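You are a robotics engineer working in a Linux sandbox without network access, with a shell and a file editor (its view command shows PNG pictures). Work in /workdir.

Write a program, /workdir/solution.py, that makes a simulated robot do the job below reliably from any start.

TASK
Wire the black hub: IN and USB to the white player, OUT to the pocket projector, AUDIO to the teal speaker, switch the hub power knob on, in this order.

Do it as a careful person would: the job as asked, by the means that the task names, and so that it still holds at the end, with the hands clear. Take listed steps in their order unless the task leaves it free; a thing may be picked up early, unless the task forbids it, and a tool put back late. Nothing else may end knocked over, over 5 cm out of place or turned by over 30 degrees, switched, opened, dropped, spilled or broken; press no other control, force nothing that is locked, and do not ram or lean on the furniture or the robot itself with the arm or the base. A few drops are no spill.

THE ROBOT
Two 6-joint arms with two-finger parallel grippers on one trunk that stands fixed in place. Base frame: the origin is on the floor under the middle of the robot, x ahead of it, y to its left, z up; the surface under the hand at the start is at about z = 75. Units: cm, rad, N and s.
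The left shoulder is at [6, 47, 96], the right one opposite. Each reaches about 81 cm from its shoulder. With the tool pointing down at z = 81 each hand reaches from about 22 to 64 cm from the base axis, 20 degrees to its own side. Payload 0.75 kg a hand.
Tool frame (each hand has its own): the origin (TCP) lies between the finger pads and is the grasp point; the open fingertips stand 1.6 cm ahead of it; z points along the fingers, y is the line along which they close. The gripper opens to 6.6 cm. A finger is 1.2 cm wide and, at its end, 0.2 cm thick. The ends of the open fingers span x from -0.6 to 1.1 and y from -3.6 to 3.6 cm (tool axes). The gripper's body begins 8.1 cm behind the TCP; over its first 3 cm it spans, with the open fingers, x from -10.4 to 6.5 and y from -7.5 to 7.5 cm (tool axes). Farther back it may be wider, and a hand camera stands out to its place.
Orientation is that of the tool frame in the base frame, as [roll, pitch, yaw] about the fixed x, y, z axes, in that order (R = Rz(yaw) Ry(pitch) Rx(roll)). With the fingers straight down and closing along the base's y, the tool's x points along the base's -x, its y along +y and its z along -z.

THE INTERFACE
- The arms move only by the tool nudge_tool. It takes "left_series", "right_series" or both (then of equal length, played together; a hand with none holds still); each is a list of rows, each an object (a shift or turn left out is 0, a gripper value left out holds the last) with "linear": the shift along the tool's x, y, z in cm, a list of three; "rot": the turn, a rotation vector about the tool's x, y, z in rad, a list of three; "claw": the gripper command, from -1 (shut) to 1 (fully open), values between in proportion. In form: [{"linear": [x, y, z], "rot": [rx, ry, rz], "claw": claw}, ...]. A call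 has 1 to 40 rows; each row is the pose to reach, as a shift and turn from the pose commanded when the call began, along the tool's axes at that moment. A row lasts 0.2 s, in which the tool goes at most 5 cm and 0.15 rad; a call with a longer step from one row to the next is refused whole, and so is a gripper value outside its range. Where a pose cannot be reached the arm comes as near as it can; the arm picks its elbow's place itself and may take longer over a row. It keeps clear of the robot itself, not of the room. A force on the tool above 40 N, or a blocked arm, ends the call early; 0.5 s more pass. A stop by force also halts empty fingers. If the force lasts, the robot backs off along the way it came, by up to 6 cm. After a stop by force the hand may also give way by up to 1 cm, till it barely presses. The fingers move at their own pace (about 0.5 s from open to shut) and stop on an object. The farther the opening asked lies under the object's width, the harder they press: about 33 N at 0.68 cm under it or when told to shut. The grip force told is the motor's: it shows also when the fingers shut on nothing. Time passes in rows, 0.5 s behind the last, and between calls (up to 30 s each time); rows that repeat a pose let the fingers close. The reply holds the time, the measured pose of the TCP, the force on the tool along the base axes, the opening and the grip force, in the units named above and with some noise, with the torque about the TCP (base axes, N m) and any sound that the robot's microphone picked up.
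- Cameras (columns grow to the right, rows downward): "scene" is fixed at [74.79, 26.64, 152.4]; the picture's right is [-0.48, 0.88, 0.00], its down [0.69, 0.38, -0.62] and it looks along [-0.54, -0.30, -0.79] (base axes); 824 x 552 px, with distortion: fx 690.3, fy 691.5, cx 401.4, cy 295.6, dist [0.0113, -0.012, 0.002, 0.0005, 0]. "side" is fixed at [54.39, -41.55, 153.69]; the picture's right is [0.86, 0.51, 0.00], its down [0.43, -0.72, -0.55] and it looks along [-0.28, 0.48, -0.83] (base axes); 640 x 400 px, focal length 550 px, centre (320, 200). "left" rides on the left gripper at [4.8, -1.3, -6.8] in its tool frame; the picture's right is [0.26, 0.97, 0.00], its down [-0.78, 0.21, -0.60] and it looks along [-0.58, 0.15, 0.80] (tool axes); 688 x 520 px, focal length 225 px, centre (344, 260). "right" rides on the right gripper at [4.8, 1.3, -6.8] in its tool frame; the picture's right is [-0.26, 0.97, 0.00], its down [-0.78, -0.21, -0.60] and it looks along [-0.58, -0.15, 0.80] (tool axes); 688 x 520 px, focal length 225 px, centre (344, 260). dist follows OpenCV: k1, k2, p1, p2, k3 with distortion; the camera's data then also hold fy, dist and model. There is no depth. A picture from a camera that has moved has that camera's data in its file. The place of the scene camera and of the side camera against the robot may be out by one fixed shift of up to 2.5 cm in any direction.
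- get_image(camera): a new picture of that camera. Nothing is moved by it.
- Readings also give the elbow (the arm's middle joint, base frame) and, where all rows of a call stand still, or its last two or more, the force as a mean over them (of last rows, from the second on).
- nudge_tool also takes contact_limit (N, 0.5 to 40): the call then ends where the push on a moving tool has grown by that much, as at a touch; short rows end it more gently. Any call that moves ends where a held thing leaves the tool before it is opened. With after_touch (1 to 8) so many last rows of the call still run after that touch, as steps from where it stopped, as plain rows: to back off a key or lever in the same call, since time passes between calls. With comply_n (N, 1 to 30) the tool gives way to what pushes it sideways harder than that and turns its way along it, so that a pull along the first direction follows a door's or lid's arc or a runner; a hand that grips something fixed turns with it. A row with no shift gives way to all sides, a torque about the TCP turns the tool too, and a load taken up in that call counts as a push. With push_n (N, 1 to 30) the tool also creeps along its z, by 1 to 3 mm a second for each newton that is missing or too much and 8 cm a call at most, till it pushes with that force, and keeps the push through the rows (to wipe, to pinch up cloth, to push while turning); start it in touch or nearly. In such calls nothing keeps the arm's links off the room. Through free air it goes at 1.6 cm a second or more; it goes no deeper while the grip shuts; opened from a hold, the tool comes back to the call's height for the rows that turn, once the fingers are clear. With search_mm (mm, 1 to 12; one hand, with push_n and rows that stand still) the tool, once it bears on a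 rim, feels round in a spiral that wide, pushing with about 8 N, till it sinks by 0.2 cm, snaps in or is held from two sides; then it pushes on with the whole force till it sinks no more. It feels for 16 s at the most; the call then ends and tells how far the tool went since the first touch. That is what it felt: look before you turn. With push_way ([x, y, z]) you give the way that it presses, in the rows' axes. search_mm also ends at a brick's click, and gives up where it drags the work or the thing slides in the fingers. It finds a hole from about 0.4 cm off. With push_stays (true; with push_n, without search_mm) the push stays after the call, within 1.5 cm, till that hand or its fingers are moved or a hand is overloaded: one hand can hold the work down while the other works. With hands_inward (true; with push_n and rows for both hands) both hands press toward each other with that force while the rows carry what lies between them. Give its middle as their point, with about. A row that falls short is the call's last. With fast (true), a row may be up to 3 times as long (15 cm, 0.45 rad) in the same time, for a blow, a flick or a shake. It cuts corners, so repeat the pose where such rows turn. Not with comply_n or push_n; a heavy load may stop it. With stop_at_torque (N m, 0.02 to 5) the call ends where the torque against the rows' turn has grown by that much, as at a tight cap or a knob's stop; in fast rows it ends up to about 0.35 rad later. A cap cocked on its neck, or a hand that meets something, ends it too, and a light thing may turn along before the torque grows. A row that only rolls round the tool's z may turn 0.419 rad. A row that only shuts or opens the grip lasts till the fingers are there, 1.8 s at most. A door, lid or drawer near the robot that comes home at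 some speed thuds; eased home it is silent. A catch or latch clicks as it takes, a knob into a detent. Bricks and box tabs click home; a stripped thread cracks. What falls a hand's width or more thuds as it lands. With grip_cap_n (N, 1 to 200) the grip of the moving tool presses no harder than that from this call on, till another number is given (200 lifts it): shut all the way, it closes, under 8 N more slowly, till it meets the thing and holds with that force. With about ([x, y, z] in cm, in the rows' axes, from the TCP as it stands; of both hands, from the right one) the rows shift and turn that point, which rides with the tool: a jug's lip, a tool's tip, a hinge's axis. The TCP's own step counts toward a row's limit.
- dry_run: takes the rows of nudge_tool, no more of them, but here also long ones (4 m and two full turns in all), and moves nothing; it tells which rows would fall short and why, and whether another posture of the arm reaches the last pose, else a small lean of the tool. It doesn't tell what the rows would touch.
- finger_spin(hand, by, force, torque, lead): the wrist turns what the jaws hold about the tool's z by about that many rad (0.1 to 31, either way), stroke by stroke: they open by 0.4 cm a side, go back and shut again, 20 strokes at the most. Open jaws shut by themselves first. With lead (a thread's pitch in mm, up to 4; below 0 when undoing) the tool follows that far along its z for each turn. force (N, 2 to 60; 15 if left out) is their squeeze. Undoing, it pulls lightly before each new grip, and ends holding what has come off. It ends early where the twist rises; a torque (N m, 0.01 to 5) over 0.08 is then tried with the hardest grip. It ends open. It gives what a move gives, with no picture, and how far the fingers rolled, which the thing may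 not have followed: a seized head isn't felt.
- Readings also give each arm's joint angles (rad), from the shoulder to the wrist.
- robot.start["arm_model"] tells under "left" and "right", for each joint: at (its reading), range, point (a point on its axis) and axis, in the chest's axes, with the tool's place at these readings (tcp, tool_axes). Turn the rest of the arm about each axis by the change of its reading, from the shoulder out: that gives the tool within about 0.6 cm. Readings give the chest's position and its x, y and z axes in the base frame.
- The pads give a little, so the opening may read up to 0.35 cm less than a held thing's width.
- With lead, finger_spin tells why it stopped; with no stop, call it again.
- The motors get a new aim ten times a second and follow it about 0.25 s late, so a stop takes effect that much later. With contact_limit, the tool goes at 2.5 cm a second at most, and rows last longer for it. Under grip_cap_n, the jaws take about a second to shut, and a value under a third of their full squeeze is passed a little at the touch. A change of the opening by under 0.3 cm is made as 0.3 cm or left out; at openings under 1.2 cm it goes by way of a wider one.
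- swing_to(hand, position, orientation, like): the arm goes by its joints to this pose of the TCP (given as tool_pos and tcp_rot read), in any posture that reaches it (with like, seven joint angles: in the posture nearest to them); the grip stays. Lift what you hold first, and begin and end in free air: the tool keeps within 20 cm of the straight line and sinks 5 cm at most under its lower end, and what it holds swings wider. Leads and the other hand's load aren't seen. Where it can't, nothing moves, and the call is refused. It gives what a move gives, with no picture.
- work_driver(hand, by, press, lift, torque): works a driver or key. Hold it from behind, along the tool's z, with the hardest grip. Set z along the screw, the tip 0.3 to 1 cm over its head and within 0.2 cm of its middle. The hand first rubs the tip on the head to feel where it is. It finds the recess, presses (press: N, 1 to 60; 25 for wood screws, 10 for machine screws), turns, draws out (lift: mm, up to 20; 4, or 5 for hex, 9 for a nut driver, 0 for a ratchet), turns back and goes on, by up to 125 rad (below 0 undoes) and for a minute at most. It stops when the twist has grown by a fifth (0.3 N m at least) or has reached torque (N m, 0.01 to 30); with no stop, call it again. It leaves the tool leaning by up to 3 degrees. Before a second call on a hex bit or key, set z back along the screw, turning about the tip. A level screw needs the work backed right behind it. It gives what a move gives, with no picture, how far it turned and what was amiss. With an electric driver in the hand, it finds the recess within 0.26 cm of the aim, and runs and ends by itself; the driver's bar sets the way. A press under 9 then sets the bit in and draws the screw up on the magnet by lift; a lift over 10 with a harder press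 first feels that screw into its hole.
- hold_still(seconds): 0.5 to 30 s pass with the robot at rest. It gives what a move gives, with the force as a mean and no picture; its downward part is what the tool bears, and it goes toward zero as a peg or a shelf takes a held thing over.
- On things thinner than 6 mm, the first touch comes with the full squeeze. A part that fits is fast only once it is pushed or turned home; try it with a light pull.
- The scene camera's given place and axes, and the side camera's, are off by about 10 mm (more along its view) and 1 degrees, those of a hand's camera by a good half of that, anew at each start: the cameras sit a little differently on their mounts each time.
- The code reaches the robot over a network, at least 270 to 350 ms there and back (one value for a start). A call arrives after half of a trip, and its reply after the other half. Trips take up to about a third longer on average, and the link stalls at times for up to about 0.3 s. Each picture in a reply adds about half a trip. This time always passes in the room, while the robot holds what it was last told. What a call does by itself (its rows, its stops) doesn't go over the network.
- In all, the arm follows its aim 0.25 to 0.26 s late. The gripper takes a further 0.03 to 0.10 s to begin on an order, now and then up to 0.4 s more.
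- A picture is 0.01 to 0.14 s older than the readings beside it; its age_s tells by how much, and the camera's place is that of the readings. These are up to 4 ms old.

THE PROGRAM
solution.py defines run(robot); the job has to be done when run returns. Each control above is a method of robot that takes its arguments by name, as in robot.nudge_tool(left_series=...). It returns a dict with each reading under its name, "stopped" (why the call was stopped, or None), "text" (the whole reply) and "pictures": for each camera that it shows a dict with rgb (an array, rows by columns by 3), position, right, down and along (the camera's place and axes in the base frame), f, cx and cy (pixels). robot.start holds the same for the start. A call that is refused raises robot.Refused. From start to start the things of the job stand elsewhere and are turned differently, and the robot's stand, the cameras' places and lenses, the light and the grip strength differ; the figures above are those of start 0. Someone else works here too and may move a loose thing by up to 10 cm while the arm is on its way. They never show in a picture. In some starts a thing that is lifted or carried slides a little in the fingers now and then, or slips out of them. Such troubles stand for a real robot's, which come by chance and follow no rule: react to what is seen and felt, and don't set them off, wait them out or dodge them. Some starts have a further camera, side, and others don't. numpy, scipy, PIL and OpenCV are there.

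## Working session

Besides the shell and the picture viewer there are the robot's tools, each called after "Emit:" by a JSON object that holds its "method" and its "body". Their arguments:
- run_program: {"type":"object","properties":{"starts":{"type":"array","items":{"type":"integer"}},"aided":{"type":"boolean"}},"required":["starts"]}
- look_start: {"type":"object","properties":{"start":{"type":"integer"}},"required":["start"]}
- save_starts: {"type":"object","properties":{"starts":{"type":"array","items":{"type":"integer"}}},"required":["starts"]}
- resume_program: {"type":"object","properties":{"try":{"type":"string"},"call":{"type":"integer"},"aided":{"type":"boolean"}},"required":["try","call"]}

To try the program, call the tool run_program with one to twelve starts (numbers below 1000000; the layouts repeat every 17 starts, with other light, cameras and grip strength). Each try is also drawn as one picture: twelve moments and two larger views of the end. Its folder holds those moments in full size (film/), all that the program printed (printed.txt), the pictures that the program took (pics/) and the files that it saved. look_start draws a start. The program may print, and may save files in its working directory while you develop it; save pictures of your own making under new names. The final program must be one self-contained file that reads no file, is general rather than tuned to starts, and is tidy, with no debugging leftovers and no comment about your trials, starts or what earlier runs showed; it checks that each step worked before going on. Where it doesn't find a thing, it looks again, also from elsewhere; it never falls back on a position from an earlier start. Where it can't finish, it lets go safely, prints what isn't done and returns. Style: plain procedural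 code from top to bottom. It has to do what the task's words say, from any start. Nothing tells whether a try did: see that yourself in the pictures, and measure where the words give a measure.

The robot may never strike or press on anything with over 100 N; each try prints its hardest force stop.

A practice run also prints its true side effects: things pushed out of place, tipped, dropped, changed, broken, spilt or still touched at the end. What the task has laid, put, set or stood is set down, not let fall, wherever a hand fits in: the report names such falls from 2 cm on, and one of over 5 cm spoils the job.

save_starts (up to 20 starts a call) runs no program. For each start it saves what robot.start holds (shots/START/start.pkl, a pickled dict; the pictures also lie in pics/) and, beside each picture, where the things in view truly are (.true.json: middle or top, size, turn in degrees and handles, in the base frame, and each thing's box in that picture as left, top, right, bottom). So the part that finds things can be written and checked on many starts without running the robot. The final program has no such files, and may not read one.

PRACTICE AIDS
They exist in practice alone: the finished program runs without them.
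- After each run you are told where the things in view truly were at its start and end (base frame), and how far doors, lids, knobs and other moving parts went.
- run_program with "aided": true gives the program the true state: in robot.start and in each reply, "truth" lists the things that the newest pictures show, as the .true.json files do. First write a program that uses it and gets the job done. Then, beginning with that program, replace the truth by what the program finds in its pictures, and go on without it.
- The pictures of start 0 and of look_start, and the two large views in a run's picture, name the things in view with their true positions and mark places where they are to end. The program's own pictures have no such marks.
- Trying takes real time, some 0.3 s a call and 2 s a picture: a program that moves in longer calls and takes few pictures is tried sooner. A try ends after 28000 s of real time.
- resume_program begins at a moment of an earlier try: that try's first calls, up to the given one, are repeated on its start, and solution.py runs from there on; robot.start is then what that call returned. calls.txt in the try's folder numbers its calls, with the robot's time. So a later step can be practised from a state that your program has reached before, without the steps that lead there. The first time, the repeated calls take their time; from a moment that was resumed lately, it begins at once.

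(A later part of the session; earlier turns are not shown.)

```bash
cd /workdir; cat src/a_head.py src/b_arm.py
```

```text
"""Wire the hub to the player, the projector and the speaker, then switch it on.

All places are in the board frame (cm): x = 0 is the devices' socket face and x runs into
them, y = 0 is the hub's middle and y runs to the left, z = 0 is the table top.
"""
from contextlib import suppress
from functools import cache
from itertools import product
from types import SimpleNamespace

import cv2
import numpy as np
from scipy.optimize import lsq_linear
from scipy.spatial.transform import Rotation

HANDS = ("left", "right")
SIDE = {"left": 1, "right": -1}
OTHER = {"left": "right", "right": "left"}
X, Y, Z = np.eye(3)
TABLE_HEIGHT = 75.0
FULL_OPENING = 6.6

# Sockets: printed word, y, letter height, ink (1 light, -1 dark), height of the device.
SOCKETS = {
    "hub USB": ("USB", 7.5, 0.95, 1, 6.2),
    "hub IN": ("IN", 2.5, 0.95, 1, 6.2),
    "hub OUT": ("OUT", -2.5, 0.95, 1, 6.2),
    "hub AUDIO": ("AUDIO", -7.5, 0.88, 1, 6.2),
    "player USB": ("USB", 21.7, 0.95, -1, 6.2),
    "player VIDEO": ("VIDEO", 16.3, 0.9, -1, 6.2),
    "projector VIDEO": ("VIDEO", -17.5, 0.9, -1, 6.2),
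    "speaker AUDIO": ("AUDIO", -30.53, 0.88, 1, 6.8),
}
SOCKET_Z = 4.6
# The job in its order: the lead's colour and the socket for each plug.
WIRING = (("red", "hub IN"), ("red", "player VIDEO"), ("white", "hub USB"), ("white", "player USB"),
          ("blue", "hub OUT"), ("blue", "projector VIDEO"), ("green", "hub AUDIO"), ("green", "speaker AUDIO"))

S = SimpleNamespace()


class Trouble(Exception):
    """A step that could not be done."""


class Miss(Trouble):
    """An attempt that failed and may be made again."""


def turn(vector):
    return cv2.Rodrigues(np.asarray(vector, float))[0]


def turn_of(matrix):
    return Rotation.from_matrix(matrix).as_rotvec()


def norm(vector):
    return float(np.linalg.norm(vector))


def wrap(angle):
    return (angle + np.pi) % (2 * np.pi) - np.pi


def tool_axes(heading=0.0, tilt=0.0, lean=0.0):
    """Fingers down, tilted ahead along the heading, the wrist leaning to its right."""
    return turn(heading * Z) @ turn(lean * X) @ turn(-tilt * Y) @ np.diag([-1.0, 1.0, -1.0])


# ---------------------------------------------------------------- arms

JOINTS = [0, 1, 3, 4, 5, 6]
# How far each joint stays behind its command when it rises, and when it falls (rad).
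LAG_UP = np.array([3.0, 8.0, 10.0, 1.5, 2.0, 3.0]) / 1000
LAG_DOWN = np.array([-2.5, -19.0, -4.0, -2.0, -6.0, -3.0]) / 1000
# How far the arm hangs below its command at rest.
SAG = np.array([0, 12.0, 6.0, 0, 0, 0]) / 1000
SLACK = np.array([0.6, 0.5, 0.8, 2.0, 2.0, 4.0]) / 1000
STIFFNESS = np.array([63.0, 210.0, 220.0, 60.0, 110.0, 11.0])
WAIST_TORQUE = 6.9
REACH = 59.2


def read_pose(reply, hand):
    return (np.array(reply[hand + "_tool_pos"], float),
            Rotation.from_euler("xyz", reply[hand + "_tcp_rot"]).as_matrix())


def load_arm(start, hand):
    model = start["arm_model"][hand]
    chest, axes = np.array(start["chest position"]), np.array(start["chest axes"]).T
    spin = np.array(model["axis"])[JOINTS] @ axes.T
    p, R = read_pose(start, hand)
    picture = start["pictures"][hand]
    limits = np.array(model["range"])[JOINTS].T + [[0.04], [-0.04]]
    limits[:, 3], limits[0, 4] = (-2, 2), 0.2
    return SimpleNamespace(
        at=np.array(model["at"])[JOINTS], limits=limits,
        points=chest + np.array(model["point"])[JOINTS] @ axes.T,
        axes=spin / np.linalg.norm(spin, axis=1)[:, None], tcp=p, tool=R,
        eye=R.T @ (picture["position"] - p), eye_axes=R.T @ picture_axes(picture),
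        q=np.array(model["at"])[JOINTS], command=(p, R), unsure=0, opening=start[hand + "_opening"])


def picture_axes(picture):
    return Rotation.from_matrix(np.array([picture[k] for k in ("right", "down", "along")]).T).as_matrix()


def forward(hand, q):
    """Tool pose, joint points and joint axes in the base frame."""
    arm = S.arm[hand]
    R, shift, points, axes = np.eye(3), np.zeros(3), [], []
    for point, axis, angle in zip(arm.points, arm.axes, q - arm.at):
        points.append(R @ point + shift)
        axes.append(R @ axis)
        R = R @ turn(axis * angle)
        shift = points[-1] - R @ point
    return R @ arm.tcp + shift, R @ arm.tool, np.array(points), np.array(axes)


def jacobian(point, points, axes):
    return np.vstack([np.cross(axes, point - points).T, axes.T])


def inverse(hand, p, R, q, limits=None):
    """Joint angles near q for a base frame pose, or the best within the limits; None where there are none."""
    for _ in range(40):
        now_p, now_R, points, axes = forward(hand, q)
        rates, miss = jacobian(now_p, points, axes), np.r_[p - now_p, turn_of(R @ now_R.T)]
        step = np.linalg.solve(rates, miss) if limits is None else lsq_linear(rates, miss, tuple(limits - q), "bvls").x
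        size = np.abs(step).max()
        q = q + step * min(1.0, 0.35 / max(size, 1e-9))
        if size < 1e-4:
            return q
    return None


def errors_of(hand):
    """This arm's joint offsets and camera mount errors, as calibrated so far."""
    first = 4 + 12 * HANDS.index(hand)
    return S.fit[first:first + 6], S.fit[first + 6:first + 9], S.fit[first + 9:first + 12]


def to_board(p, R):
    back = turn(-S.fit[3] * Z)
    return back @ (p - S.fit[:3]), back @ R


def to_base(p, R):
    ahead = turn(S.fit[3] * Z)
    return ahead @ np.asarray(p, float) + S.fit[:3], ahead @ R


def tool_pose(hand, q=None):
    """Where the tool truly is, in the board frame."""
    q = S.arm[hand].q if q is None else q
    return to_board(*forward(hand, q + errors_of(hand)[0])[:2])


def joints_for(hand, p, R, near):
    """Joint readings for a board frame pose; the tool is tilted where the wrist would else be too straight."""
    offsets = errors_of(hand)[0]
    q = inverse(hand, *to_base(p, R), near + offsets, S.arm[hand].limits + offsets)
    if q is None:
        raise Miss(f"the {hand} hand does not reach {np.round(p, 1)}")
    return q - offsets


def stretch(hand, p, R):
    """Distance from the shoulder to the wrist at this tool pose."""
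    arm = S.arm[hand]
    p, R = to_base(p, R)
    return norm(p + R @ arm.tool.T @ (arm.points[4] - arm.tcp) - arm.points[1])


def within_reach(hand, p, R, limit):
    """The pose, drawn toward the shoulder as far as the arm's length asks."""
    p = np.asarray(p, float)
    shoulder = to_board(S.arm[hand].points[1], R)[0]
    for _ in range(4):
        way = (shoulder - p) * [1, 1, 0]
        p = p + way / norm(way) * max(0, stretch(hand, p, R) - limit)
    return p, R


def reaches(hand, p, R):
    """Whether the arm gets to this pose from its usual posture, with room in every joint."""
    if stretch(hand, p, R) > REACH:
        return False
    arm = S.arm[hand]
    q, (p0, R0) = arm.at, tool_pose(hand, arm.at)
    for share in (0.25, 0.5, 0.75, 1):
        pose = within_reach(hand, p0 + (p - p0) * share, turn(turn_of(R @ R0.T) * share) @ R0, REACH)
        q = inverse(hand, *to_base(*pose), q)
        if q is None:
            return False
    q = q - errors_of(hand)[0]
    return bool((q > arm.limits[0] + 0.07).all() and (q < arm.limits[1] - 0.07).all())


def take_readings(reply):
    for hand in HANDS:
        arm = S.arm[hand]
        angles = np.array(reply[hand + "_joint angles"])[JOINTS]
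        q = inverse(hand, *read_pose(reply, hand), angles)
        arm.q = angles if q is None else q
        arm.opening = reply[hand + "_opening"]
        arm.force = turn(-S.fit[3] * Z) @ reply.get(hand + "_mean force", reply[hand + "_force"])  # dev
    S.reply = reply
    S.snapped = S.snapped or "snap" in reply["text"]


def commanded_joints(hand):
    arm = S.arm[hand]
    q = inverse(hand, *arm.command, arm.q)
    return arm.q if q is None else q


def row_poses(hand, aims):
    """The poses of these joint aims, with more between them where a row would be too long."""
    done, waiting = [commanded_joints(hand)], list(aims)
    while waiting:
        (p0, R0), (p, R) = forward(hand, done[-1])[:2], forward(hand, waiting[0])[:2]
        if norm(p - p0) > 4.8 or norm(turn_of(R @ R0.T)) > 0.145 or np.abs(waiting[0] - done[-1]).max() > 0.3:
            waiting.insert(0, (done[-1] + waiting[0]) / 2)
        else:
            done.append(waiting.pop(0))
    return [forward(hand, q)[:2] for q in done[1:]]


def send(hand, aims, opening=None):
    """Play joint aims as rows; True if they ran to their end."""
    arm, poses = S.arm[hand], row_poses(hand, aims)
    for first in range(0, len(poses), 40):
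        (p0, R0), part = arm.command, poses[first:first + 40]
        rows = [{"linear": (R0.T @ (p - p0)).tolist(), "rot": turn_of(R0.T @ R).tolist()} for p, R in part]
        if opening is not None:
            rows[0]["claw"] = float(np.clip(2 * opening / FULL_OPENING - 1, -1, 1))
        take_readings(S.robot.nudge_tool(**{hand + "_series": rows}))
        arm.command = part[-1]
        if S.reply["stopped"] or "out of reach" in S.reply["text"]:
            arm.command, arm.unsure = forward(hand, arm.q + SAG)[:2], 5
            return False
    return True


def aims_along(hand, poses, step):
    """Joint aims that lead the tool straight through the poses in spite of friction, and the angles reached."""
    arm = S.arm[hand]
    (p0, R0), path = tool_pose(hand), [arm.q]
    for p, R in poses:
        shift, spin = np.asarray(p, float) - p0, turn_of(R @ R0.T)
        count = int(np.ceil(max(norm(shift) / step, norm(spin) / 0.1, 1e-6)))
        for k in range(1, count + 1):
            pose = within_reach(hand, p0 + shift * k / count, turn(spin * k / count) @ R0, REACH + 0.6)
            path.append(joints_for(hand, *pose, path[-1]))
        p0, R0 = np.asarray(p, float), R
    lag, aims, anchor = commanded_joints(hand) - arm.q, [], arm.q
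    for before, q in zip(path, path[1:]):
        going = np.abs(q - anchor) > SLACK
        wanted = np.where(going, np.where(q > anchor, LAG_UP, LAG_DOWN), lag)
        anchor = np.where(going, q, anchor)
        if not aims or np.abs(wanted - lag).max() > 0.012:
            aims.append((before + (q - before) * (0.5 if aims else 0.0)) + lag + 0.7 * (wanted - lag))
        lag = wanted
        aims.append(q + lag)
    return aims, path[-1]


def move(hand, poses, step=3.0, opening=None):
    """Go straight through the poses; True if nothing stopped the hand."""
    arm = S.arm[hand]
    aims, end = aims_along(hand, poses, step)
    if not send(hand, aims, opening):
        return False
    if arm.unsure:
        # After a stop the commanded pose is known only roughly; where the next moves end tells it.
        note('unsure', arm.unsure, 1000 * (arm.q - end))
        arm.command = forward(hand, aims[-1] + (arm.q - end) * arm.unsure / 6)[:2]
        arm.unsure -= 1
    return True


def glide(hand, p, R, way, distances, touch=-1):
    """Close in on the pose along one direction, steering out the drift; returns the aim's correction."""
    correction = np.zeros(3)
    for k, distance in enumerate(distances):
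        target = p - way * distance
        aims, _ = aims_along(hand, [(target + correction, R)], 1.0)
        if not send(hand, aims[:-1] + [creeping_aim(hand, target + correction, R, way)]):
            raise Miss(f"the {hand} hand was stopped")
        error = tool_pose(hand)[0] - target
        note('glide', distance, error, correction)
        if distance < touch:
            error -= way * (error @ way)
        correction = np.clip(correction - (0.6 if k else 0.4) * error, -1, 1)
    return correction


def creeping_aim(hand, p, R, way, force=0.0, point=None):
    """Joint aims for a pose reached along this way, pushing along it at that point."""
    q = joints_for(hand, p, R, S.arm[hand].q)
    rising = np.clip((joints_for(hand, p + 0.1 * way, R, q) - q) / 0.001, -1, 1)
    _, _, points, axes = forward(hand, q + errors_of(hand)[0])
    levers = jacobian(to_base(p if point is None else point, R)[0], points, axes)[:3].T @ turn(S.fit[3] * Z) / 100
    torque = levers @ way * force
    # What the first joint cannot give is made up by leaning the push toward the arm's own line.
    excess = torque[0] - np.clip(torque[0], -WAIST_TORQUE, WAIST_TORQUE)
    if excess:
        torque -= levers[:, 1] * excess / levers[0, 1]
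    return q + (LAG_UP + LAG_DOWN + (LAG_UP - LAG_DOWN) * rising) / 2 + torque / STIFFNESS


def grip(hand, opening):
    send(hand, [commanded_joints(hand)], opening)
    return S.arm[hand].opening
```

```bash
cd /workdir; cat src/e_plugs.py src/dev.py; cat pv.py
```

```text
# ---------------------------------------------------------------- finding plugs

# A plug's own frame: the origin is the middle of its body's front face, x runs along the nose.
# One that gets no nearer to its socket than rim has missed the opening; one that is home lies at x = sunk.
VIDEO_PLUG = SimpleNamespace(width=2.0, height=1.2, nose=0.9, rim=0.72, sunk=0.0, flat=True)
USB_PLUG = SimpleNamespace(width=1.7, height=1.1, nose=0.9, rim=0.72, sunk=0.0, flat=True)
AUDIO_PLUG = SimpleNamespace(width=1.2, height=1.2, nose=1.4, rim=0.85, sunk=0.06, flat=False)
LEADS = {"red": VIDEO_PLUG, "white": USB_PLUG, "blue": VIDEO_PLUG, "green": AUDIO_PLUG}
BODY = 3.4
# The mounting board, the row of devices and the knob, as lowest and highest corners.
FIXTURES = np.array([[(-1.1, -35.6, 0), (9, 25.6, 1.6)], [(0, -25, 0), (7.5, 24.6, 6.2)],
                     [(0, -34.6, 0), (7.5, -25, 6.8)], [(3.9, -1.2, 0), (6.4, 1.2, 7.8)]])
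CELL = 0.15
GRID = np.stack(np.meshgrid(np.arange(-32, 6, CELL), np.arange(-46, 52, CELL), [0], indexing="ij"), -1)[:, :, 0]
# How far a fit may shift a plug along its own axes (cm) and turn it about them (rad).
LYING = (0.5, 0.5, 0.03, 0.015, 0.015, 0.2)
ANYHOW = (0.7, 0.7, 0.7, 0.4, 0.4, 0.3)
SWELL = 0.5


def socket_at(name):
    return np.array([0, SOCKETS[name][1], SOCKET_Z])


def seated_box(name):
    return socket_at(name) - (4.4, 1.0, 0.6), socket_at(name) + (0, 1.0, 0.6)


def heading_of(R):
    return float(np.arctan2(R[1, 0], R[0, 0]))


def middle_of(plug):
    return plug.p - plug.R[:, 0] * BODY / 2


def clearest(plugs):
    return max(plugs, key=lambda plug: plug.support)


def box_corners(low, high):
    return np.array([(x, y, z) for x in (low[0], high[0]) for y in (low[1], high[1]) for z in (low[2], high[2])])


def rings(*sections):
    angles = np.linspace(0, 2 * np.pi, 32, endpoint=False)
    return np.array([(x, radius * np.cos(a), radius * np.sin(a)) for x, radius in sections for a in angles])


def plug_shape(colour):
    """Convex point sets: the body, the strain relief and the start of the cord."""
    lead, edge, bloom = LEADS[colour], 0.21, 0.01
    if lead.flat:
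        half = np.array([0, lead.width, lead.height]) / 2 - edge + bloom
        ball = rings(*[(edge * np.cos(a), edge * np.sin(a)) for a in np.linspace(0, np.pi, 7)])[::2]
        body = (box_corners(-half - BODY * X, half)[:, None] + ball).reshape(-1, 3)
    else:
        radius = lead.width / 2 + bloom
        body = rings((0, radius - 0.07), (-0.07, radius), (0.07 - BODY, radius), (-BODY, radius - 0.07))
    return body, rings((-BODY, 0.443), (-BODY - 1, 0.31)), rings((-BODY - 1, 0.25), (-BODY - 1.8, 0.4))


def colour_map(view, colour):
    """How much each pixel has the lead's colour, from 0 to 1."""
    r, g, b = view.shades.transpose(2, 0, 1)
    if colour == "red":
        level = (np.minimum(r - 4 * g + 3 * b, 0.8 * (r - np.maximum(g, b))) / (r + 25) - 0.08) / 0.22
    elif colour == "blue":
        level = (b - np.maximum(r, g)) / (b + 25) / 0.25
    elif colour == "green":
        level = (g - np.maximum(r, b)) / (g + 25) / 0.3
    else:
        low, high = np.minimum(np.minimum(r, g), b), np.maximum(np.maximum(r, g), b)
        level = np.minimum((low - 35) / 40, (low / (high + 1) - 0.42) / 0.25)
    return np.clip(level, 0, 1)


def loose_map(view, colour):
    """The colour map without the table's sheen, the devices and the plugs that are in."""
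    level = colour_map(view, colour)
    if colour == "white":
        low, size = view.shades.min(2), int(3.2 * view.f / max(view.p[2] - 1, 5))
        sheen = cv2.morphologyEx(low, cv2.MORPH_OPEN, np.ones((size, size), np.uint8))
        level = np.clip(np.minimum((low - np.maximum(sheen + 12, 45)) / np.clip(140 - 0.6 * sheen, 25, 60),
                                   (low / (view.shades.max(2) + 1) - 0.58) / 0.2), 0, 1)
    for box in list(FIXTURES[1:]) + [seated_box(name) for name in S.done]:
        corners = box_corners(*box)
        corners = np.linspace(corners, corners[np.arange(8) ^ 2], 12).reshape(-1, 3)
        corners = corners[(corners - view.p) @ view.R[:, 2] > 1]
        if len(corners) > 2:
            cv2.fillConvexPoly(level, cv2.convexHull(np.int32(project(view, corners))), 0)
    return level


def sample(image, pixels, outside=0.0):
    pixels = np.float32(pixels)
    return cv2.remap(image, pixels[..., 0], pixels[..., 1], cv2.INTER_LINEAR, borderValue=outside)


def clutter(views, points):
    """The share of these points at which all the pictures show some lead."""
    for view in views:
        if view.leads is None:
            view.leads = np.max([loose_map(view, colour) for colour in LEADS], 0)
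    return float(np.min([sample(view.leads, project(view, points[None])) for view in views], 0).mean())


def plug_outline(view, colour, p, R):
    """Points of the plug that lie on its outline in the picture, and the outward normals there."""
    parts = [part @ R.T + p for part in S.shapes[colour]]
    parts = [part[cv2.convexHull(np.float32(project(view, part)), returnPoints=False).ravel()] for part in parts]
    hulls = [project(view, part) for part in parts]
    sides = [np.roll(hull, -1, 0) - hull for hull in hulls]
    lengths = [np.linalg.norm(side, axis=1) + 1e-9 for side in sides]
    normals = [side[:, ::-1] * (1, -1) / length[:, None] for side, length in zip(sides, lengths)]
    outline = []
    for k in (0, 1):
        ends = np.cumsum(lengths[k])
        along = np.linspace(0, ends[-1], int(np.clip(ends[-1] / 1.5, 8, 140)), endpoint=False)
        i = np.searchsorted(ends, along)
        share = ((ends[i] - along) / lengths[k][i])[:, None]
        points = parts[k][i] * share + np.roll(parts[k], -1, 0)[i] * (1 - share)
        pixels = project(view, points)[:, None]
        outside = np.min([((pixels - hulls[j]) * normals[j]).sum(2).max(1) for j in (1 - k, 2)], 0)
        outline.append(np.hstack([points, normals[k][i]])[outside > 1])
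    return np.hsplit(np.vstack(outline), [3])


def edge_offsets(view, coloured, pixels, normals, reach):
    """How far out along each normal the plug ends, and how clear that edge is."""
    steps = np.arange(-reach - 1.5, reach + 1.6, 0.5)
    spots, steps = pixels[:, None] + steps[:, None] * normals[:, None], steps[3:-3]
    own, shade = sample(coloured, spots, 0.5), sample(view.shades, spots)
    jump = np.linalg.norm(shade[:, 2:-4] - shade[:, 4:-2], axis=2) / np.sqrt(shade[:, 3:-3].mean(2) + 15)
    strength = 0.7 * (own[:, :-6] - own[:, 6:]) + 0.6 * np.tanh(jump / 2) * np.minimum(2 * own[:, :-6], 1)
    best = np.argmax(strength * (1 - 0.4 * (steps / reach) ** 2), 1)
    peak = (jump ** 4 + 1e-6) * (np.abs(steps - steps[best, None]) < 1.1)
    offsets = peak @ steps / peak.sum(1)
    edges = pixels + offsets[:, None] * normals
    inside = ((edges > 3) & (edges < np.array(coloured.shape[::-1]) - 4)).all(1)
    return offsets, np.clip(3 * strength[np.arange(len(best)), best] - 0.9, 0, 1) * inside


def fit_plug(views, colour, p, R, doubt, reach, pivot=BODY / 2):
    """The plug's pose near (p, R) that fits its outline in the pictures, and the share that fits."""
    for view in views:
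        if colour not in view.maps:
            view.maps[colour] = colour_map(view, colour)
    # Fitted: the shift, the turn, and by how many pixels light and shade swell the outline.
    middle, change = p - R[:, 0] * pivot, np.zeros(7)
    trust = np.diag(np.r_[doubt, SWELL] ** -2.0)
    plug = SimpleNamespace(p=p, R=R, support=0.0)
    for near in (reach, reach, reach, 0.7 * reach, 0.5 * reach, 0.3 * reach, 0, 0, 0):
        near, rows = max(2, round(near)), []
        for view in views:
            if (middle_of(plug) - view.p) @ view.R[:, 2] < 4.5:
                return SimpleNamespace(p=p, R=R, support=0.0)
            points, normals = plug_outline(view, colour, plug.p, plug.R)
            pixels = project(view, points) + change[6] * normals
            rates = -np.einsum("ni,nij->nj", normals, pixel_jacobian(view, points)[..., :3])
            rows.append(np.column_stack([*edge_offsets(view, view.maps[colour], pixels, normals, near), rates @ R,
                                         np.cross(points - middle - R @ change[:3], rates) @ R, np.ones(len(rates))]))
        rows = np.vstack(rows)
        miss, clear, rates, step = rows[:, 0], rows[:, 1], rows[:, 2:], np.zeros(7)
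        for spread in (0.6 * near, 0.4 * near, 0.25 * near):
            weight = clear / (1 + ((miss - rates @ step) / spread) ** 2) ** 2 / (0.5 * near) ** 2
            step = np.linalg.solve(rates.T * weight @ rates + trust, rates.T * weight @ miss - trust @ change)
        change += step
        plug.R = R @ turn(change[3:6])
        plug.p = middle + R @ change[:3] + plug.R[:, 0] * pivot
        plug.support = float(np.mean(clear * (np.abs(miss - rates @ step) < 0.9)))
    return plug


def fit_with_cord(views, colour, middle, R, doubt, reach):
    """A fit whose support also counts the cord, which tells the plug's rear from its nose."""
    plug, cord = fit_plug(views, colour, middle + R[:, 0] * BODY / 2, R, doubt, reach), []
    for view in views:
        line = project(view, plug.p - np.outer(BODY + np.linspace(1.4, 2.6, 6), plug.R[:, 0]))
        way, radius = line[-1] - line[0], 0.22 * view.f / norm(plug.p - view.p)
        normals = np.repeat([(1, -1), (-1, 1)], 6, 0) * way[::-1] / (norm(way) + 1e-6)
        pixels = np.tile(line, (2, 1)) + radius * normals
        cord.append(edge_offsets(view, view.maps[colour], pixels, normals, min(round(radius) + 1, 8))[1])
    plug.support *= 0.65 + 0.35 * np.mean(cord)
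    plug.on_table = doubt is LYING
    return plug


def plug_stencils(colour, heading):
    """Top view weights for the body's footprint, and for the cord behind and the gap ahead."""
    lead, span = LEADS[colour], np.arange(-30, 31) * CELL
    along = span[:, None] * np.cos(heading) + span * np.sin(heading)
    across = np.abs(span * np.cos(heading) - span[:, None] * np.sin(heading))
    half, beside = lead.width / 2, np.abs(along) < BODY / 2 - 0.2
    nose = lead.nose if colour == "white" else 0
    areas = (beside & (across < half - 0.2), beside & (across > half + 0.15) & (across < half + 0.6),
             (along < -BODY / 2 - 0.2) & (along > -BODY / 2 - 0.7) & (across > 0.6) & (across < half + 0.3),
             (along < -BODY / 2 - 0.2) & (along > -BODY / 2 - 2.2) & (across < 0.2),
             (along > BODY / 2 + nose + 0.5) & (along < BODY / 2 + nose + 1.6) & (across < 0.4))
    body, flanks, shoulders, cord, ahead = (np.float32(area / area.sum()) for area in areas)
    return 0.75 * body - 0.8 * flanks - 0.15 * shoulders, 0.25 * cord - 0.25 * ahead


def plug_near(views, colour, middle, heading):
    """The plug that the first picture shows about here: flat on the table, else propped up or on its side."""
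    lead, reach = LEADS[colour], np.clip(0.4 * views[0].f / norm(middle - views[0].p), 4, 7)
    frames = [turn((heading + flip) * Z) for flip in (0, np.pi)]
    lying = clearest(fit_with_cord(views, colour, middle - R[:, 0] * back, R, LYING, reach)
                     for R in frames for back in (0, 0.55))
    if lying.support > 0.8 or len(views) == 1:
        return lying
    ray = middle - views[0].p
    middles = middle + np.arange(0, 5, 0.2)[:, None] * ray / ray[2]
    footprint = np.array([(x, y * lead.width, 0) for x in np.linspace(-1.6, 1.6, 9) for y in (-0.45, -0.2, 0.2, 0.45)])
    cover = sample(views[1].maps[colour], project(views[1], middles[:, None] + footprint @ frames[0].T)).mean(1)
    middle = middles[cover > cover.max() - 0.04].mean(0)
    frames = [R @ turn(pitch * Y) @ turn(roll * X) for R in frames for pitch in (0, 0.45, -0.45)
              for roll in ((0, 1, -1) if lead.flat else (0,))]
    propped = clearest(fit_with_cord(views, colour, middle, R, ANYHOW, reach + 2) for R in frames)
    return propped if propped.support > lying.support + 0.1 and middle_of(propped)[2] > 0.4 else lying


def find_plugs(views, colour):
    """Loose plugs of this colour in the pictures, the clearest first."""
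    lead, coloured = LEADS[colour], loose_map(views[0], colour)
    inset = 0.2 if lead.flat else 0.4
    low, middle, high = (sample(coloured, project(views[0], GRID + z * Z)) for z in (inset, 0.5, lead.height - inset))
    headings = np.radians(np.arange(0, 360, 10))
    scores = np.array([cv2.filter2D(np.minimum(low, high), -1, body) + cv2.filter2D(middle, -1, ends)
                       for body, ends in (plug_stencils(colour, heading) for heading in headings)])
    best, plugs = scores.max(0), []
    for _ in range(4):
        i, j = np.unravel_index(best.argmax(), best.shape)
        if best[i, j] < 0.33:
            break
        plugs.append(plug_near(views, colour, GRID[i, j] + lead.height / 2 * Z, headings[scores[:, i, j].argmax()]))
        cv2.circle(best, (int(j), int(i)), int(1.6 / CELL), 0, -1)
    plugs.sort(key=lambda plug: -plug.support)
    return [plug for k, plug in enumerate(plugs) if all(apart(plug, better) for better in plugs[:k])]


def apart(plug, other):
    offset = other.R.T @ (middle_of(plug) - other.p)
    return np.hypot(offset[1], offset[2]) > 0.9 or not -BODY - 2.5 < offset[0] < 1.5

# ---- development only
import pickle, traceback, time
DEV = SimpleNamespace(lines=[], views=[], calls=[], n=0, truth=None, t=0)
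def fmt(a):
    if isinstance(a, (np.ndarray, list, tuple)):
        try: return '[' + ' '.join(('%.2f' % v).rstrip('0').rstrip('.') for v in np.ravel(a)) + ']'
        except Exception: return str(a)
    if isinstance(a, (float, np.floating)): return '%.2f' % a
    return str(a)
def note(*a):
    DEV.lines.append('%d %.0fs ' % (DEV.n, DEV.t) + ' '.join(fmt(x) for x in a))
def keep(view):
    d = {k: v for k, v in vars(view).items() if k not in ('shades', 'maps', 'leads', 'true')}
    d.update(n=DEV.n, tool=tool_pose(view.hand), truth=DEV.truth, fit=S.fit.copy(), tag=getattr(DEV, 'tag', ''),
             true=None if view.true is None else (view.true.p, view.true.R))
    DEV.views.append(d)
class Spy:
    def __init__(s, robot): s.r = robot; s.start = robot.start; s.Refused = robot.Refused; DEV.truth = robot.start.get('truth')
    def __getattr__(s, name):
        def call(**kw):
            r = getattr(s.r, name)(**kw)
            DEV.n += 1; DEV.t = r.get('time_s', DEV.t)
            if r.get('truth'): DEV.truth = r['truth']
            DEV.calls.append((name, kw, {k: v for k, v in r.items() if k != 'pictures'}))
            if r.get('stopped'): note('STOPPED', r['stopped'])
            for l in r['text'].split('\n'):
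                if not l.startswith(('left_', 'right_', 'chest', 'time_s', 'taken', 'left joints', 'right joints')): note('TEXT', l)
            return r
        return call
_run = run
def run(robot):
    t = time.process_time()
    if RESUME:
        g = globals(); _connect = connect; skip = []
        def _begin(r):
            restore(r, RESUME); S.labels = make_labels(); S.shapes = {c: plug_shape(c) for c in LEADS}; skip.extend(S.done)
        _use = use; todo = [2]
        def __use(h):
            if todo[0] > 0: todo[0] -= 1
            else: _use(h)
        g.update(begin=_begin, survey=lambda h: None, use=__use, connect=lambda c, s: skip.remove(s) if s in skip else _connect(c, s))
    try: _run(Spy(robot))
    except Exception:
        note(traceback.format_exc()); print(traceback.format_exc()[-600:])
    finally:
        open('notes.txt', 'w').write('\n'.join(DEV.lines) + '\n')
        pickle.dump(dict(views=DEV.views, calls=DEV.calls, start={k: v for k, v in robot.start.items() if k != 'pictures'},
                         arm={h: vars(a) for h, a in S.arm.items()}, fit=S.fit), open('dev.pkl', 'wb'))
        print('cpu %.0f' % (time.process_time() - t), ' ' * getattr(DEV, 'pad', 0))

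def mark(name, **extra):
    state = {k: v for k, v in vars(S).items() if k not in ('robot', 'reply', 'overview', 'labels', 'shapes')}
    if S.hold: return
    pickle.dump((state, extra, DEV.n), open('mark_%s_%d.pkl' % (name, DEV.n), 'wb'))
    note('MARK', name)
def restore(robot, path):
    state, extra, DEV.n = pickle.load(open(path, 'rb'))
    vars(S).update(state); S.robot = robot; S.reply = robot.start
    for a in S.arm.values():
        if not hasattr(a, 'limits'):
            a.limits = a.range.T + [[0.04], [-0.04]]; a.limits[:, 3], a.limits[0, 4] = (-2, 2), 0.2
    return SimpleNamespace(**extra)

def truth_note(colour, plug):
    if not DEV.truth: return
    if not hasattr(S, 'knob'): S.knob = [u for u in S.robot.start['truth'] if 'knob' in u['name']][0]['centre']
    c = plug.p + plug.R[:, 0] * (LEADS[colour].nose - 4.4) / 2
    ts = [(np.array(t['centre']) - [S.knob[0] - 5.0, S.knob[1], 75], t) for t in DEV.truth if t['name'].startswith(colour) and t['name'].endswith('plug')]
    if ts:
        t = min(ts, key=lambda t: norm(t[0] - c))
        DEV.lines[-1] += ' || est-true ' + fmt(c - t[0]) + ' yaw %d tilt %s' % (t[1]['yaw'] + 90, t[1].get('tilt'))
def brief(plug):
    return '(%s rpy %s %.2f%s)' % (fmt(plug.p), fmt(np.degrees(Rotation.from_matrix(plug.R).as_euler('xyz')).round()), plug.support, '' if getattr(plug, 'on_table', True) else ' RAISED')
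RESUME = None
# pv.py run cols width n1 n2 ...  (views by call number; a-b ranges)
import sys
from ds import *
from mont import mont
run='runs/'+sys.argv[1]; vs=views(run,True); sel=[]
for a in sys.argv[4:]:
    lo,hi=(map(int,a.split('-')) if '-' in a else (int(a),int(a)))
    sel+=[v for v in vs if lo<=v.n<=hi]
ims=[]
for v in sel:
    im=cv2.imread(v.file)[40:400,130:560][::-1,::-1].copy() if not os.environ.get('FULL') else cv2.imread(v.file)[::-1,::-1].copy()
    cv2.putText(im,'%d %s'%(v.n,v.tag),(4,20),0,0.7,(0,255,255),2); ims.append(im)
mont(ims,'v/a.png',int(sys.argv[2]),int(sys.argv[3]) or None); print(len(ims))
```

```bash
cd /workdir; awk '$1>=156 && $1<=225' runs/019_start253/notes.txt | grep -v place | cut -c1-220; echo; awk '$1>=122 && $1<=300' runs/019_start247/notes.txt | grep -v -E "place|press" | cut -c1-200
```

```text
156 253s MARK white
159 256s register 6 34
159 256s off [-0 0.01 -0.01] [-0 -0.08 0.01]
159 256s gap hub USB [-0.01 0.02 -0.02] [0.2 0.64 -0.09] 0.96 || est-true [0.24 0.02 -0] yaw 0 tilt 89
159 256s MARK white
161 259s register 5 15
161 259s off [0.02 -0.01 0.02] [-0.02 0.03 0.04]
161 259s search white ([-9.23 30.04 0.55] rpy [-0 0 88] 0.54)
163 263s register 7 6
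163 263s off [0 0.03 0.04] [-0.05 -0.01 0.05]
165 266s register 7 0
165 266s close white ([-9.08 29.74 0.92] rpy [-89 -0 87] 0.97 RAISED)
165 266s PLAN white player USB direct left [25 0] 1.50 False ([-9.08 29.74 0.92] rpy [-89 -0 87] 0.97 RAISED)
167 274s register 9 0
167 274s near ([-9.08 29.76 0.82] rpy [-90 3 88] 0.76 RAISED) moved [-0 0.02 -0.1] || est-true [0.15 0.02 0.09] yaw 107 tilt 90
168 276s glide 2.20 [-0.09 -0.15 -0.01] [0 0 0]
169 278s glide 1.20 [-0.09 -0.08 -0.04] [0.04 0.06 0]
170 279s glide 0.50 [-0.01 -0.07 0.02] [0.09 0.11 0.03]
171 280s glide 0 [-0.08 -0.16 0] [0.09 0.15 0.02]
172 280s register 10 0
172 280s down ([-9.06 29.77 1.09] rpy [-89 -2 87] 0.38 RAISED) moved [0.02 0 0.28] || est-true [0.16 0.02 0.24] yaw 107 tilt 90
174 282s register 10 0
174 282s gripped 0.98 prior [-1.24 0 1.41] fit [-1.17 0.07 1.31] [0.72 -0.54 0.34] 0.53 || est-true [0.22 -0.08 0.2] yaw 91 tilt 90
176 287s PUTDOWN [-13.55 27.14 2.83] 0.00
178 294s glide 0.60 [-0.25 -0.09 0.04] [0 0 0]
179 295s glide 0 [-0.11 -0.07 -0.15] [0.1 0.04 -0.02]
184 303s register 5 12
184 303s off [0.02 0.03 -0.01] [-0.01 0.02 0.01]
184 303s search white ([-16.73 32.5 0.55] rpy [0 0 70] 0.49) ([-7.87 14.9 0.55] rpy [-0 -0 -33] 0.37)
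186 307s register 7 0
188 310s register 7 0
188 310s close white ([-16.65 32.19 1.04] rpy [-88 0 69] 0.95 RAISED) ([-12.93 17.89 4.02] rpy [-12 -32 144] 0.24 RAISED)
188 310s PLAN white player USB direct left [25 0] 2.00 False ([-16.65 32.19 1.04] rpy [-88 0 69] 0.95 RAISED)
190 317s register 9 0
190 317s near ([-16.61 32.06 0.94] rpy [-90 1 69] 0.86 RAISED) moved [0.04 -0.13 -0.1] || est-true [0.17 -0.07 0.18] yaw 255 tilt 90
191 320s glide 2.20 [-0.04 -0.14 0.04] [0 0 0]
192 321s glide 1.20 [-0.15 -0.09 -0.01] [0.02 0.06 -0.02]
193 322s glide 0.50 [-0.01 -0.21 0.07] [0.11 0.11 -0.01]
194 324s glide 0 [0.11 -0.06 -0.03] [0.11 0.24 -0.06]
195 324s register 10 0
195 324s down ([-16.6 32.04 0.93] rpy [-90 -0 69] 0.69 RAISED) moved [0.01 -0.02 -0.01] || est-true [0.17 -0.09 0.12] yaw 255 tilt 90
197 325s register 10 0
197 325s gripped 0.98 prior [-1.46 0 1.73] fit [-1.49 0.07 1.74] [-0.01 -1.02 -0.02] 0.56 || est-true [0.21 -0.11 0.02] yaw -86 tilt 90
199 331s PUTDOWN [-11.05 27 2.85] 0.00
201 337s glide 0.60 [-0.07 -0.16 0.06] [0 0 0]
202 338s glide 0 [-0.16 -0.06 -0.1] [0.03 0.06 -0.02]
207 346s register 5 13
207 346s off [0.01 -0 -0] [-0.02 0.02 0.03]
207 346s search white ([-12.83 33.11 0.55] rpy [0 -0 53] 0.53) ([-8.57 14.99 0.55] rpy [-0 -0 -43] 0.34)
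209 350s register 7 0
211 353s register 7 0
211 353s close white ([-13 33.02 0.93] rpy [-88 1 53] 0.97 RAISED) ([-10.45 14.33 0.54] rpy [-0 0 -35] 0.13)
211 353s PLAN white player USB direct left [25 0] 1.15 False ([-13 33.02 0.93] rpy [-88 1 53] 0.97 RAISED)
213 360s register 9 0
213 360s near ([-12.99 32.92 0.9] rpy [-90 1 54] 0.94 RAISED) moved [0.01 -0.1 -0.03] || est-true [0.19 0 0.14] yaw 244 tilt 90
214 362s glide 2.20 [-0.11 -0.23 0.03] [0 0 0]
215 364s glide 1.20 [-0.16 -0.09 0.03] [0.05 0.09 -0.01]
216 365s glide 0.50 [-0.1 -0 -0.05] [0.14 0.14 -0.03]
217 366s glide 0 [-0.02 -0.07 -0.04] [0.2 0.14 -0]
218 366s register 10 0
218 366s down ([-12.99 32.93 0.9] rpy [-90 -0 54] 0.76 RAISED) moved [0 0.01 0] || est-true [0.18 0.01 0.09] yaw 244 tilt 90
220 368s register 10 0
220 368s gripped 0.98 prior [-0.73 0 1.47] fit [-0.83 0.12 1.51] [-0.19 0.01 -0.17] 0.61 || est-true [0.23 0.04 0] yaw 258 tilt 90
222 373s PUTDOWN [-10.36 26.96 2.84] 0.00
224 380s glide 0.60 [0.04 -0.33 0.05] [0 0 0]
225 381s glide 0 [0 -0.25 0.02] [-0.02 0.13 -0.02]

122 206s register 6 25
122 206s off [-0.02 0 -0.06] [-0.01 0.03 -0.01]
122 206s gap player VIDEO [0 -0.02 -0.02] [-0.09 0.97 1.28] 0.91 || est-true [0.25 0.04 0.01] yaw 2 tilt 90
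122 206s MARK white
124 208s register 5 15
124 208s off [0.02 0.03 -0.02] [-0.02 0 -0.04]
124 208s search white ([-2.48 29.79 0.55] rpy [-0 -0 84] 0.74) ([0.27 30.01 0.55] rpy [-0 0 64] 0.66) ([-3.91 21.43 0.55] rpy [0 0 -102] 0.43)
126 212s register 7 18
126 212s off [-0.02 -0.03 -0.08] [-0.02 -0.02 -0.03]
128 215s register 8 6
128 215s off [-0.05 -0.05 -0.04] [0.04 0.13 0.06]
128 215s close white ([0.57 30.82 1] rpy [-88 0 64] 0.96 RAISED) ([-2.54 29.46 1.01] rpy [90 1 82] 0.92 RAISED) ([-3.54 22.33 2.48] rpy [-102 1 90] 0.36 RAISED)
128 215s PLAN white hub USB direct left [25 -10.31] 2.00 False ([-2.54 29.46 1.01] rpy [90 1 82] 0.92 RAISED)
130 223s register 9 0
130 223s near ([-2.53 29.37 0.96] rpy [90 2 81] 0.93 RAISED) moved [0.01 -0.09 -0.05] || est-true [0.21 -0.06 0.11] yaw -8 tilt 89
131 226s glide 2.20 [-0.01 -0.06 -0.03] [0 0 0]
132 227s glide 1.20 [-0.12 -0.1 -0.09] [0 0.02 0.01]
133 228s glide 0.50 [-0.1 0.03 -0.04] [0.07 0.08 0.06]
134 230s glide 0 [-0.11 -0.05 -0.05] [0.14 0.06 0.08]
135 230s register 10 0
135 230s down ([-2.55 29.43 0.94] rpy [89 -2 81] 0.72 RAISED) moved [-0.02 0.05 -0.02] || est-true [0.19 -0 -0.01] yaw -8 tilt 89
137 232s register 10 0
137 232s gripped 0.99 prior [-1.64 0 1.93] fit [-1.77 0.07 1.85] [-0.38 -0.93 -0.25] 0.64 || est-true [0.21 0.07 0.05] yaw 84 tilt 91
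139 237s PUTDOWN [-11.32 16.76 2.84] 0.00
141 244s glide 0.60 [0.1 0.06 0.02] [0 0 0]
142 245s glide 0 [0.08 0.06 -0.1] [-0.04 -0.02 -0.01]
147 253s register 5 15
147 253s off [0.04 0.06 -0.02] [-0.08 0.02 -0.03]
147 253s search white ([1.32 30.48 0.55] rpy [-0 0 53] 0.89) ([-21.1 23.66 0.55] rpy [0 0 131] 0.35)
149 257s register 7 10
149 257s off [-0.02 -0.01 -0.08] [-0.04 0.02 -0.04]
151 260s register 8 12
151 260s off [0.01 -0.01 -0.05] [-0.03 0.13 -0.04]
151 260s close white ([1 30.11 1] rpy [-89 -2 53] 0.97 RAISED) ([-4.37 22.86 3.13] rpy [-109 -30 95] 0.21 RAISED)
151 260s PLAN white hub USB direct left [25 -20.05] 1.50 False ([1 30.11 1] rpy [-89 -2 53] 0.97 RAISED)
153 268s register 9 0
153 268s near ([0.97 30.11 1.03] rpy [-89 -2 54] 0.91 RAISED) moved [-0.04 -0 0.03] || est-true [0.23 0.01 0.06] yaw 144 tilt 92
154 270s glide 2.20 [-0.13 -0.19 -0.12] [0 0 0]
155 272s glide 1.20 [-0.05 -0.11 0.06] [0.05 0.08 0.05]
156 273s glide 0.50 [0.02 -0.03 -0.02] [0.09 0.14 0.01]
157 274s glide 0 [-0.08 -0.02 -0.05] [0.07 0.16 0.03]
158 274s register 10 0
158 274s down ([0.98 30.16 1.03] rpy [-90 -3 54] 0.88 RAISED) moved [0.01 0.04 -0] || est-true [0.24 0.05 0.04] yaw 144 tilt 92
160 276s register 10 0
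160 276s gripped 0.99 prior [-0.83 0 1.92] fit [-1.11 0.09 1.96] [-0.86 -0.71 -0.45] 0.74 || est-true [0.25 0.09 0.02] yaw 57 tilt 91
162 282s PUTDOWN [-10.82 16.6 2.86] 0.00
164 288s glide 0.60 [0.05 0 0.03] [0 0 0]
165 289s glide 0 [0.04 0.05 -0.02] [-0.02 -0 -0.01]
170 297s register 5 15
170 297s off [0 0.05 -0.03] [-0.07 -0.06 -0.06]
170 297s search white ([-18.73 23.99 0.55] rpy [0 -0 92] 0.46) ([-12.48 28.24 0.55] rpy [0 -0 82] 0.38)
172 301s register 7 9
172 301s off [-0 -0.02 -0.03] [-0.12 -0.06 -0.04]
174 304s register 8 0
174 304s close white ([-12.08 28.02 0.93] rpy [-86 -0 77] 0.98 RAISED) ([-18.33 23.96 0.88] rpy [-90 0 88] 0.94 RAISED)
174 304s PLAN white hub USB direct left [25 0] 1.50 False ([-18.33 23.96 0.88] rpy [-90 0 88] 0.94 RAISED)
176 313s register 9 0
176 313s near ([-18.39 23.87 0.87] rpy [-90 2 89] 0.85 RAISED) moved [-0.06 -0.09 -0.01] || est-true [0.16 -0.07 0.12] yaw 102 tilt 90
177 315s glide 2.20 [0.02 0.06 0.06] [0 0 0]
178 317s glide 1.20 [-0.06 0.02 -0] [-0.01 -0.02 -0.02]
179 318s glide 0.50 [-0.01 -0.04 -0.07] [0.03 -0.03 -0.02]
180 319s glide 0 [0.01 -0.02 -0.04] [0.03 -0.01 0.02]
181 319s register 10 0
181 319s down ([-18.39 23.93 0.85] rpy [-90 1 88] 0.64 RAISED) moved [0 0.05 -0.02] || est-true [0.16 -0.02 0.07] yaw 102 tilt 90
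183 321s register 10 0
183 321s gripped 0.98 prior [-1.12 0 1.66] fit [-1.1 0.1 1.65] [0.12 0.06 -0.09] 0.61 || est-true [0.16 -0.05 -0.03] yaw 24 tilt 90
185 327s PUTDOWN [-14.91 15.27 2.85] -74.48
187 337s glide 0.60 [0.02 -0.08 0.05] [0 0 0]
188 338s glide 0 [-0.04 -0.06 -0] [-0.01 0.03 -0.02]
193 346s register 5 16
193 346s off [0.02 0.05 -0] [-0.02 -0.01 -0.05]
193 346s search white ([-13.62 15.37 0.55] rpy [0 -0 -8] 0.79) ([-11.09 28.1 0.55] rpy [0 0 57] 0.41)
195 350s register 7 10
195 350s off [0.02 -0 -0.02] [-0.02 -0.07 -0.01]
197 353s register 8 12
197 353s off [0.02 -0.03 0.03] [-0.06 -0.07 0.03]
197 353s close white ([-13.6 15.49 0.93] rpy [22 1 -8] 0.96 RAISED) ([-11.3 28.17 0.84] rpy [-89 -1 61] 0.96 RAISED)
197 353s PLAN white hub USB direct left [25 0] 1.15 False ([-11.3 28.17 0.84] rpy [-89 -1 61] 0.96 RAISED)
199 362s register 9 0
199 362s near ([-11.3 28.14 0.86] rpy [-91 -0 60] 0.94 RAISED) moved [-0 -0.03 0.01] || est-true [0.23 0.02 0.05] yaw 198 tilt 90
200 364s glide 2.20 [0.08 -0.14 0.1] [0 0 0]
201 365s glide 1.20 [-0.02 -0 -0.06] [-0.03 0.06 -0.04]
202 367s glide 0.50 [-0.03 -0.02 -0.04] [-0.02 0.06 -0]
203 368s glide 0 [-0.01 -0.04 0.02] [0 0.07 0.03]
204 368s register 10 0
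204 368s down ([-11.36 28.1 0.89] rpy [-90 1 61] 0.88 RAISED) moved [-0.06 -0.04 0.03] || est-true [0.18 -0.02 0.12] yaw 198 tilt 90
206 370s register 10 0
206 370s gripped 0.98 prior [-0.7 0 1.56] fit [-0.7 0.1 1.56] [-0.1 -0.03 0.13] 0.73 || est-true [0.15 -0.06 0.02] yaw 165 tilt 90
208 375s PUTDOWN [-10.32 16.76 2.86] -0.00
210 381s glide 0.60 [0.15 -0.02 -0.13] [0 0 0]
211 382s glide 0 [0.05 0.08 -0.09] [-0.06 0.01 0.05]
216 390s register 5 15
216 390s off [0.04 0.09 -0.05] [-0.08 -0.02 -0.06]
216 390s search white ([-15.2 17.23 0.55] rpy [-0 -0 29] 0.64) ([-18.26 27.16 0.55] rpy [0 -0 93] 0.42)
218 394s register 7 10
218 394s off [-0.02 -0.01 -0.01] [-0.06 -0.08 -0.01]
220 397s register 8 7
220 397s off [0 -0.01 0.02] [-0.03 -0.07 0.04]
220 397s close white ([-15.16 17.31 0.56] rpy [0 0 29] 0.91) ([-18.14 24.93 2.03] rpy [63 -1 94] 0.23 RAISED)
220 397s PLAN white hub USB direct left [25 0] 2.50 False ([-15.16 17.31 0.56] rpy [0 0 29] 0.91)
222 404s register 9 0
222 404s near ([-15.21 17.29 0.55] rpy [0 1 29] 0.75) moved [-0.05 -0.02 -0.01] || est-true [0.17 0.04 -0.03] yaw 29 tilt 90
223 407s glide 2.20 [-0.01 0.18 -0] [0 0 0]
224 408s glide 1.20 [0.03 0.17 -0.07] [0 -0.07 0]
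225 409s glide 0.50 [-0.11 0.09 -0.06] [-0.01 -0.18 0.04]
226 410s glide 0 [-0.02 -0.03 -0] [0.06 -0.23 0.08]
227 410s register 10 0
227 410s down ([-15.21 17.3 0.58] rpy [1 -0 29] 0.72) moved [-0 0.01 0.03] || est-true [0.16 0.05 -0.04] yaw 29 tilt 90
229 412s register 10 0
229 412s gripped 1.58 prior [-1.78 0 2.39] fit [-1.85 0.16 2.41] [0.23 -0.11 0.77] 0.76 || est-true [0.24 0.06 -0.05] yaw 30 tilt 90
231 416s register 8 0
231 416s held [-0 0.01 -0.04] [0.2 0.7 0.2] 0.82 [0.03 -0.04 0.2] [-0.1 -5.1 -0.8] 0.78 
233 420s register 8 19
233 420s off [0.01 0 0.03] [0.03 0.01 0.02]
233 420s held [-0 -0.01 0.02] [0.1 -0.6 -0.1] 0.74 [-0 -0.02 0.13] [-0 -3.1 -0.4] 0.76 
235 422s register 10 9
235 422s off [0 -0.03 0.01] [0.04 -0 0.02]
235 422s held [0 -0.01 0.12] [0.2 -2.5 -0.3] 0.86 [0.02 -0.01 0.13] [0.2 -3.4 -0.4] 0.86 
236 424s glide 1.80 [0.01 0.11 -0.08] [0 0 0]
237 425s glide 1.55 [-0.08 0.01 -0.05] [-0 -0.04 0.03]
238 427s glide 1.35 [-0.03 0.01 -0.1] [0.04 -0.05 0.06]
239 428s glide 1.20 [-0.06 0.11 -0.05] [0.06 -0.06 0.12]
240 429s glide 1.07 [-0.03 -0.06 0.02] [0.09 -0.12 0.15]
241 430s glide 0.95 [-0.02 -0.03 -0.01] [0.11 -0.09 0.14]
242 432s glide 0.83 [0.01 -0.03 -0.02] [0.11 -0.07 0.14]
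243 433s glide 0.70 [-0.11 -0.04 -0.02] [0.11 -0.05 0.15]
249 442s TEXT heard: snap
250 443s RESULT hub USB snap 21 [0.81 0.8 0.75 0.68 0.56 0.34 0.03 0.02]
253 448s MARK white
256 451s register 6 32
256 451s off [0.01 0.01 -0] [-0.06 0.05 0.02]
256 451s gap hub USB [0.01 0.03 -0] [0.27 -0.18 -0.25] 0.86 || est-true [0.26 0.04 -0.01] yaw 0 tilt 90
256 451s MARK white
258 454s register 5 16
258 454s off [0.04 0.03 -0.01] [-0.04 0.01 -0.03]
258 454s search white ([-11.88 14.55 0.55] rpy [0 -0 162] 0.53) ([-4.43 11.25 0.55] rpy [0 0 128] 0.40)
260 457s register 7 9
260 457s off [-0.02 -0.03 -0.02] [-0.06 -0.01 0.05]
262 460s register 8 12
262 460s off [-0.03 -0.01 0.02] [-0.04 -0.09 0.04]
262 460s close white ([-11.38 14.3 1.04] rpy [96 38 173] 0.99 RAISED) ([-3.51 11.77 5.39] rpy [74 -12 -28] 0.36 RAISED)
262 460s PLAN white player USB direct left [25 20.05] 1.50 False ([-11.38 14.3 1.04] rpy [96 38 173] 0.99 RAISED)
264 471s register 8 0
264 471s near ([-11.38 14.27 1.09] rpy [97 39 173] 1.00 RAISED) moved [0.01 -0.04 0.05] || est-true [0.17 -0 0.08] yaw 250 tilt 51
265 474s glide 2.20 [0.21 -0.05 0.08] [0 0 0]
266 475s glide 1.20 [-0 -0 0.05] [-0.08 0.02 -0.03]
267 476s glide 0.50 [0.03 -0.1 0.04] [-0.08 0.02 -0.06]
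268 478s glide 0 [0.09 -0.06 0.09] [-0.1 0.08 -0.09]
269 478s register 10 0
269 478s down ([-11.36 14.58 1.02] rpy [93 38 172] 0.91 RAISED) moved [0.01 0.31 -0.07] || est-true [0.2 -0.02 -0] yaw 255 tilt 52
271 480s register 10 0
271 480s gripped 0.98 prior [-1.22 -0 1.52] fit [-1.27 0.09 1.62] [-0.21 -0.3 -0.05] 0.84 || est-true [0.19 0.01 0.05] yaw 246 tilt 54
273 485s PUTDOWN [-10.8 27.01 2.85] -0.00
276 496s glide 0.60 [0.03 -0.17 0.06] [0 0 0]
277 498s glide 0 [-0.03 -0.08 -0.05] [-0.01 0.07 -0.02]
282 505s register 5 14
282 505s off [0.01 0.05 -0.02] [-0.03 -0.08 -0.04]
282 505s search white ([-3.45 22 0.55] rpy [0 -0 -46] 0.49) ([-6.16 2.76 0.55] rpy [-0 0 -98] 0.34)
284 509s register 7 11
284 509s off [0.02 0.01 -0.1] [-0.12 0.08 -0.04]
286 512s register 7 6
286 512s off [-0.04 -0 -0.02] [-0.16 0.02 0.07]
286 512s close white ([-3.71 21.87 0.92] rpy [-90 0 -52] 0.91 RAISED) ([-5.35 4.98 3.79] rpy [3 26 -87] 0.50 RAISED)
286 512s PLAN white player USB direct left [25 0] 2.00 False ([-3.71 21.87 0.92] rpy [-90 0 -52] 0.91 RAISED)
288 519s register 9 0
288 519s near ([-3.71 21.95 0.93] rpy [-89 1 -52] 1.00 RAISED) moved [0 0.08 0.01] || est-true [0.22 0.14 0.16] yaw 147 tilt 90
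289 522s glide 2.20 [-0.04 -0.17 -0.12] [0 0 0]
290 523s glide 1.20 [-0.04 0.01 -0] [0.01 0.07 0.05]
291 524s glide 0.50 [0.02 -0.1 0.04] [0.04 0.06 0.05]
292 525s glide 0 [-0 0.03 -0.05] [0.03 0.12 0.02]
293 525s register 10 0
293 525s down ([-3.7 21.94 0.95] rpy [-89 0 -52] 0.93 RAISED) moved [0.01 -0.01 0.01] || est-true [0.23 0.13 0.15] yaw 147 tilt 90
295 527s register 10 0
295 527s gripped 0.98 prior [-1.54 -0 1.81] fit [-1.53 0.11 1.81] [-0.04 -0.04 0.13] 0.74 || est-true [0.25 0.12 0.04] yaw 111 tilt 90
297 532s PUTDOWN [-11.14 26.99 2.85] -0.00
299 540s glide 0.60 [0.12 -0.26 -0.01] [0 0 0]
300 541s glide 0 [0.11 -0.25 0.07] [-0.05 0.1 0.01]
```

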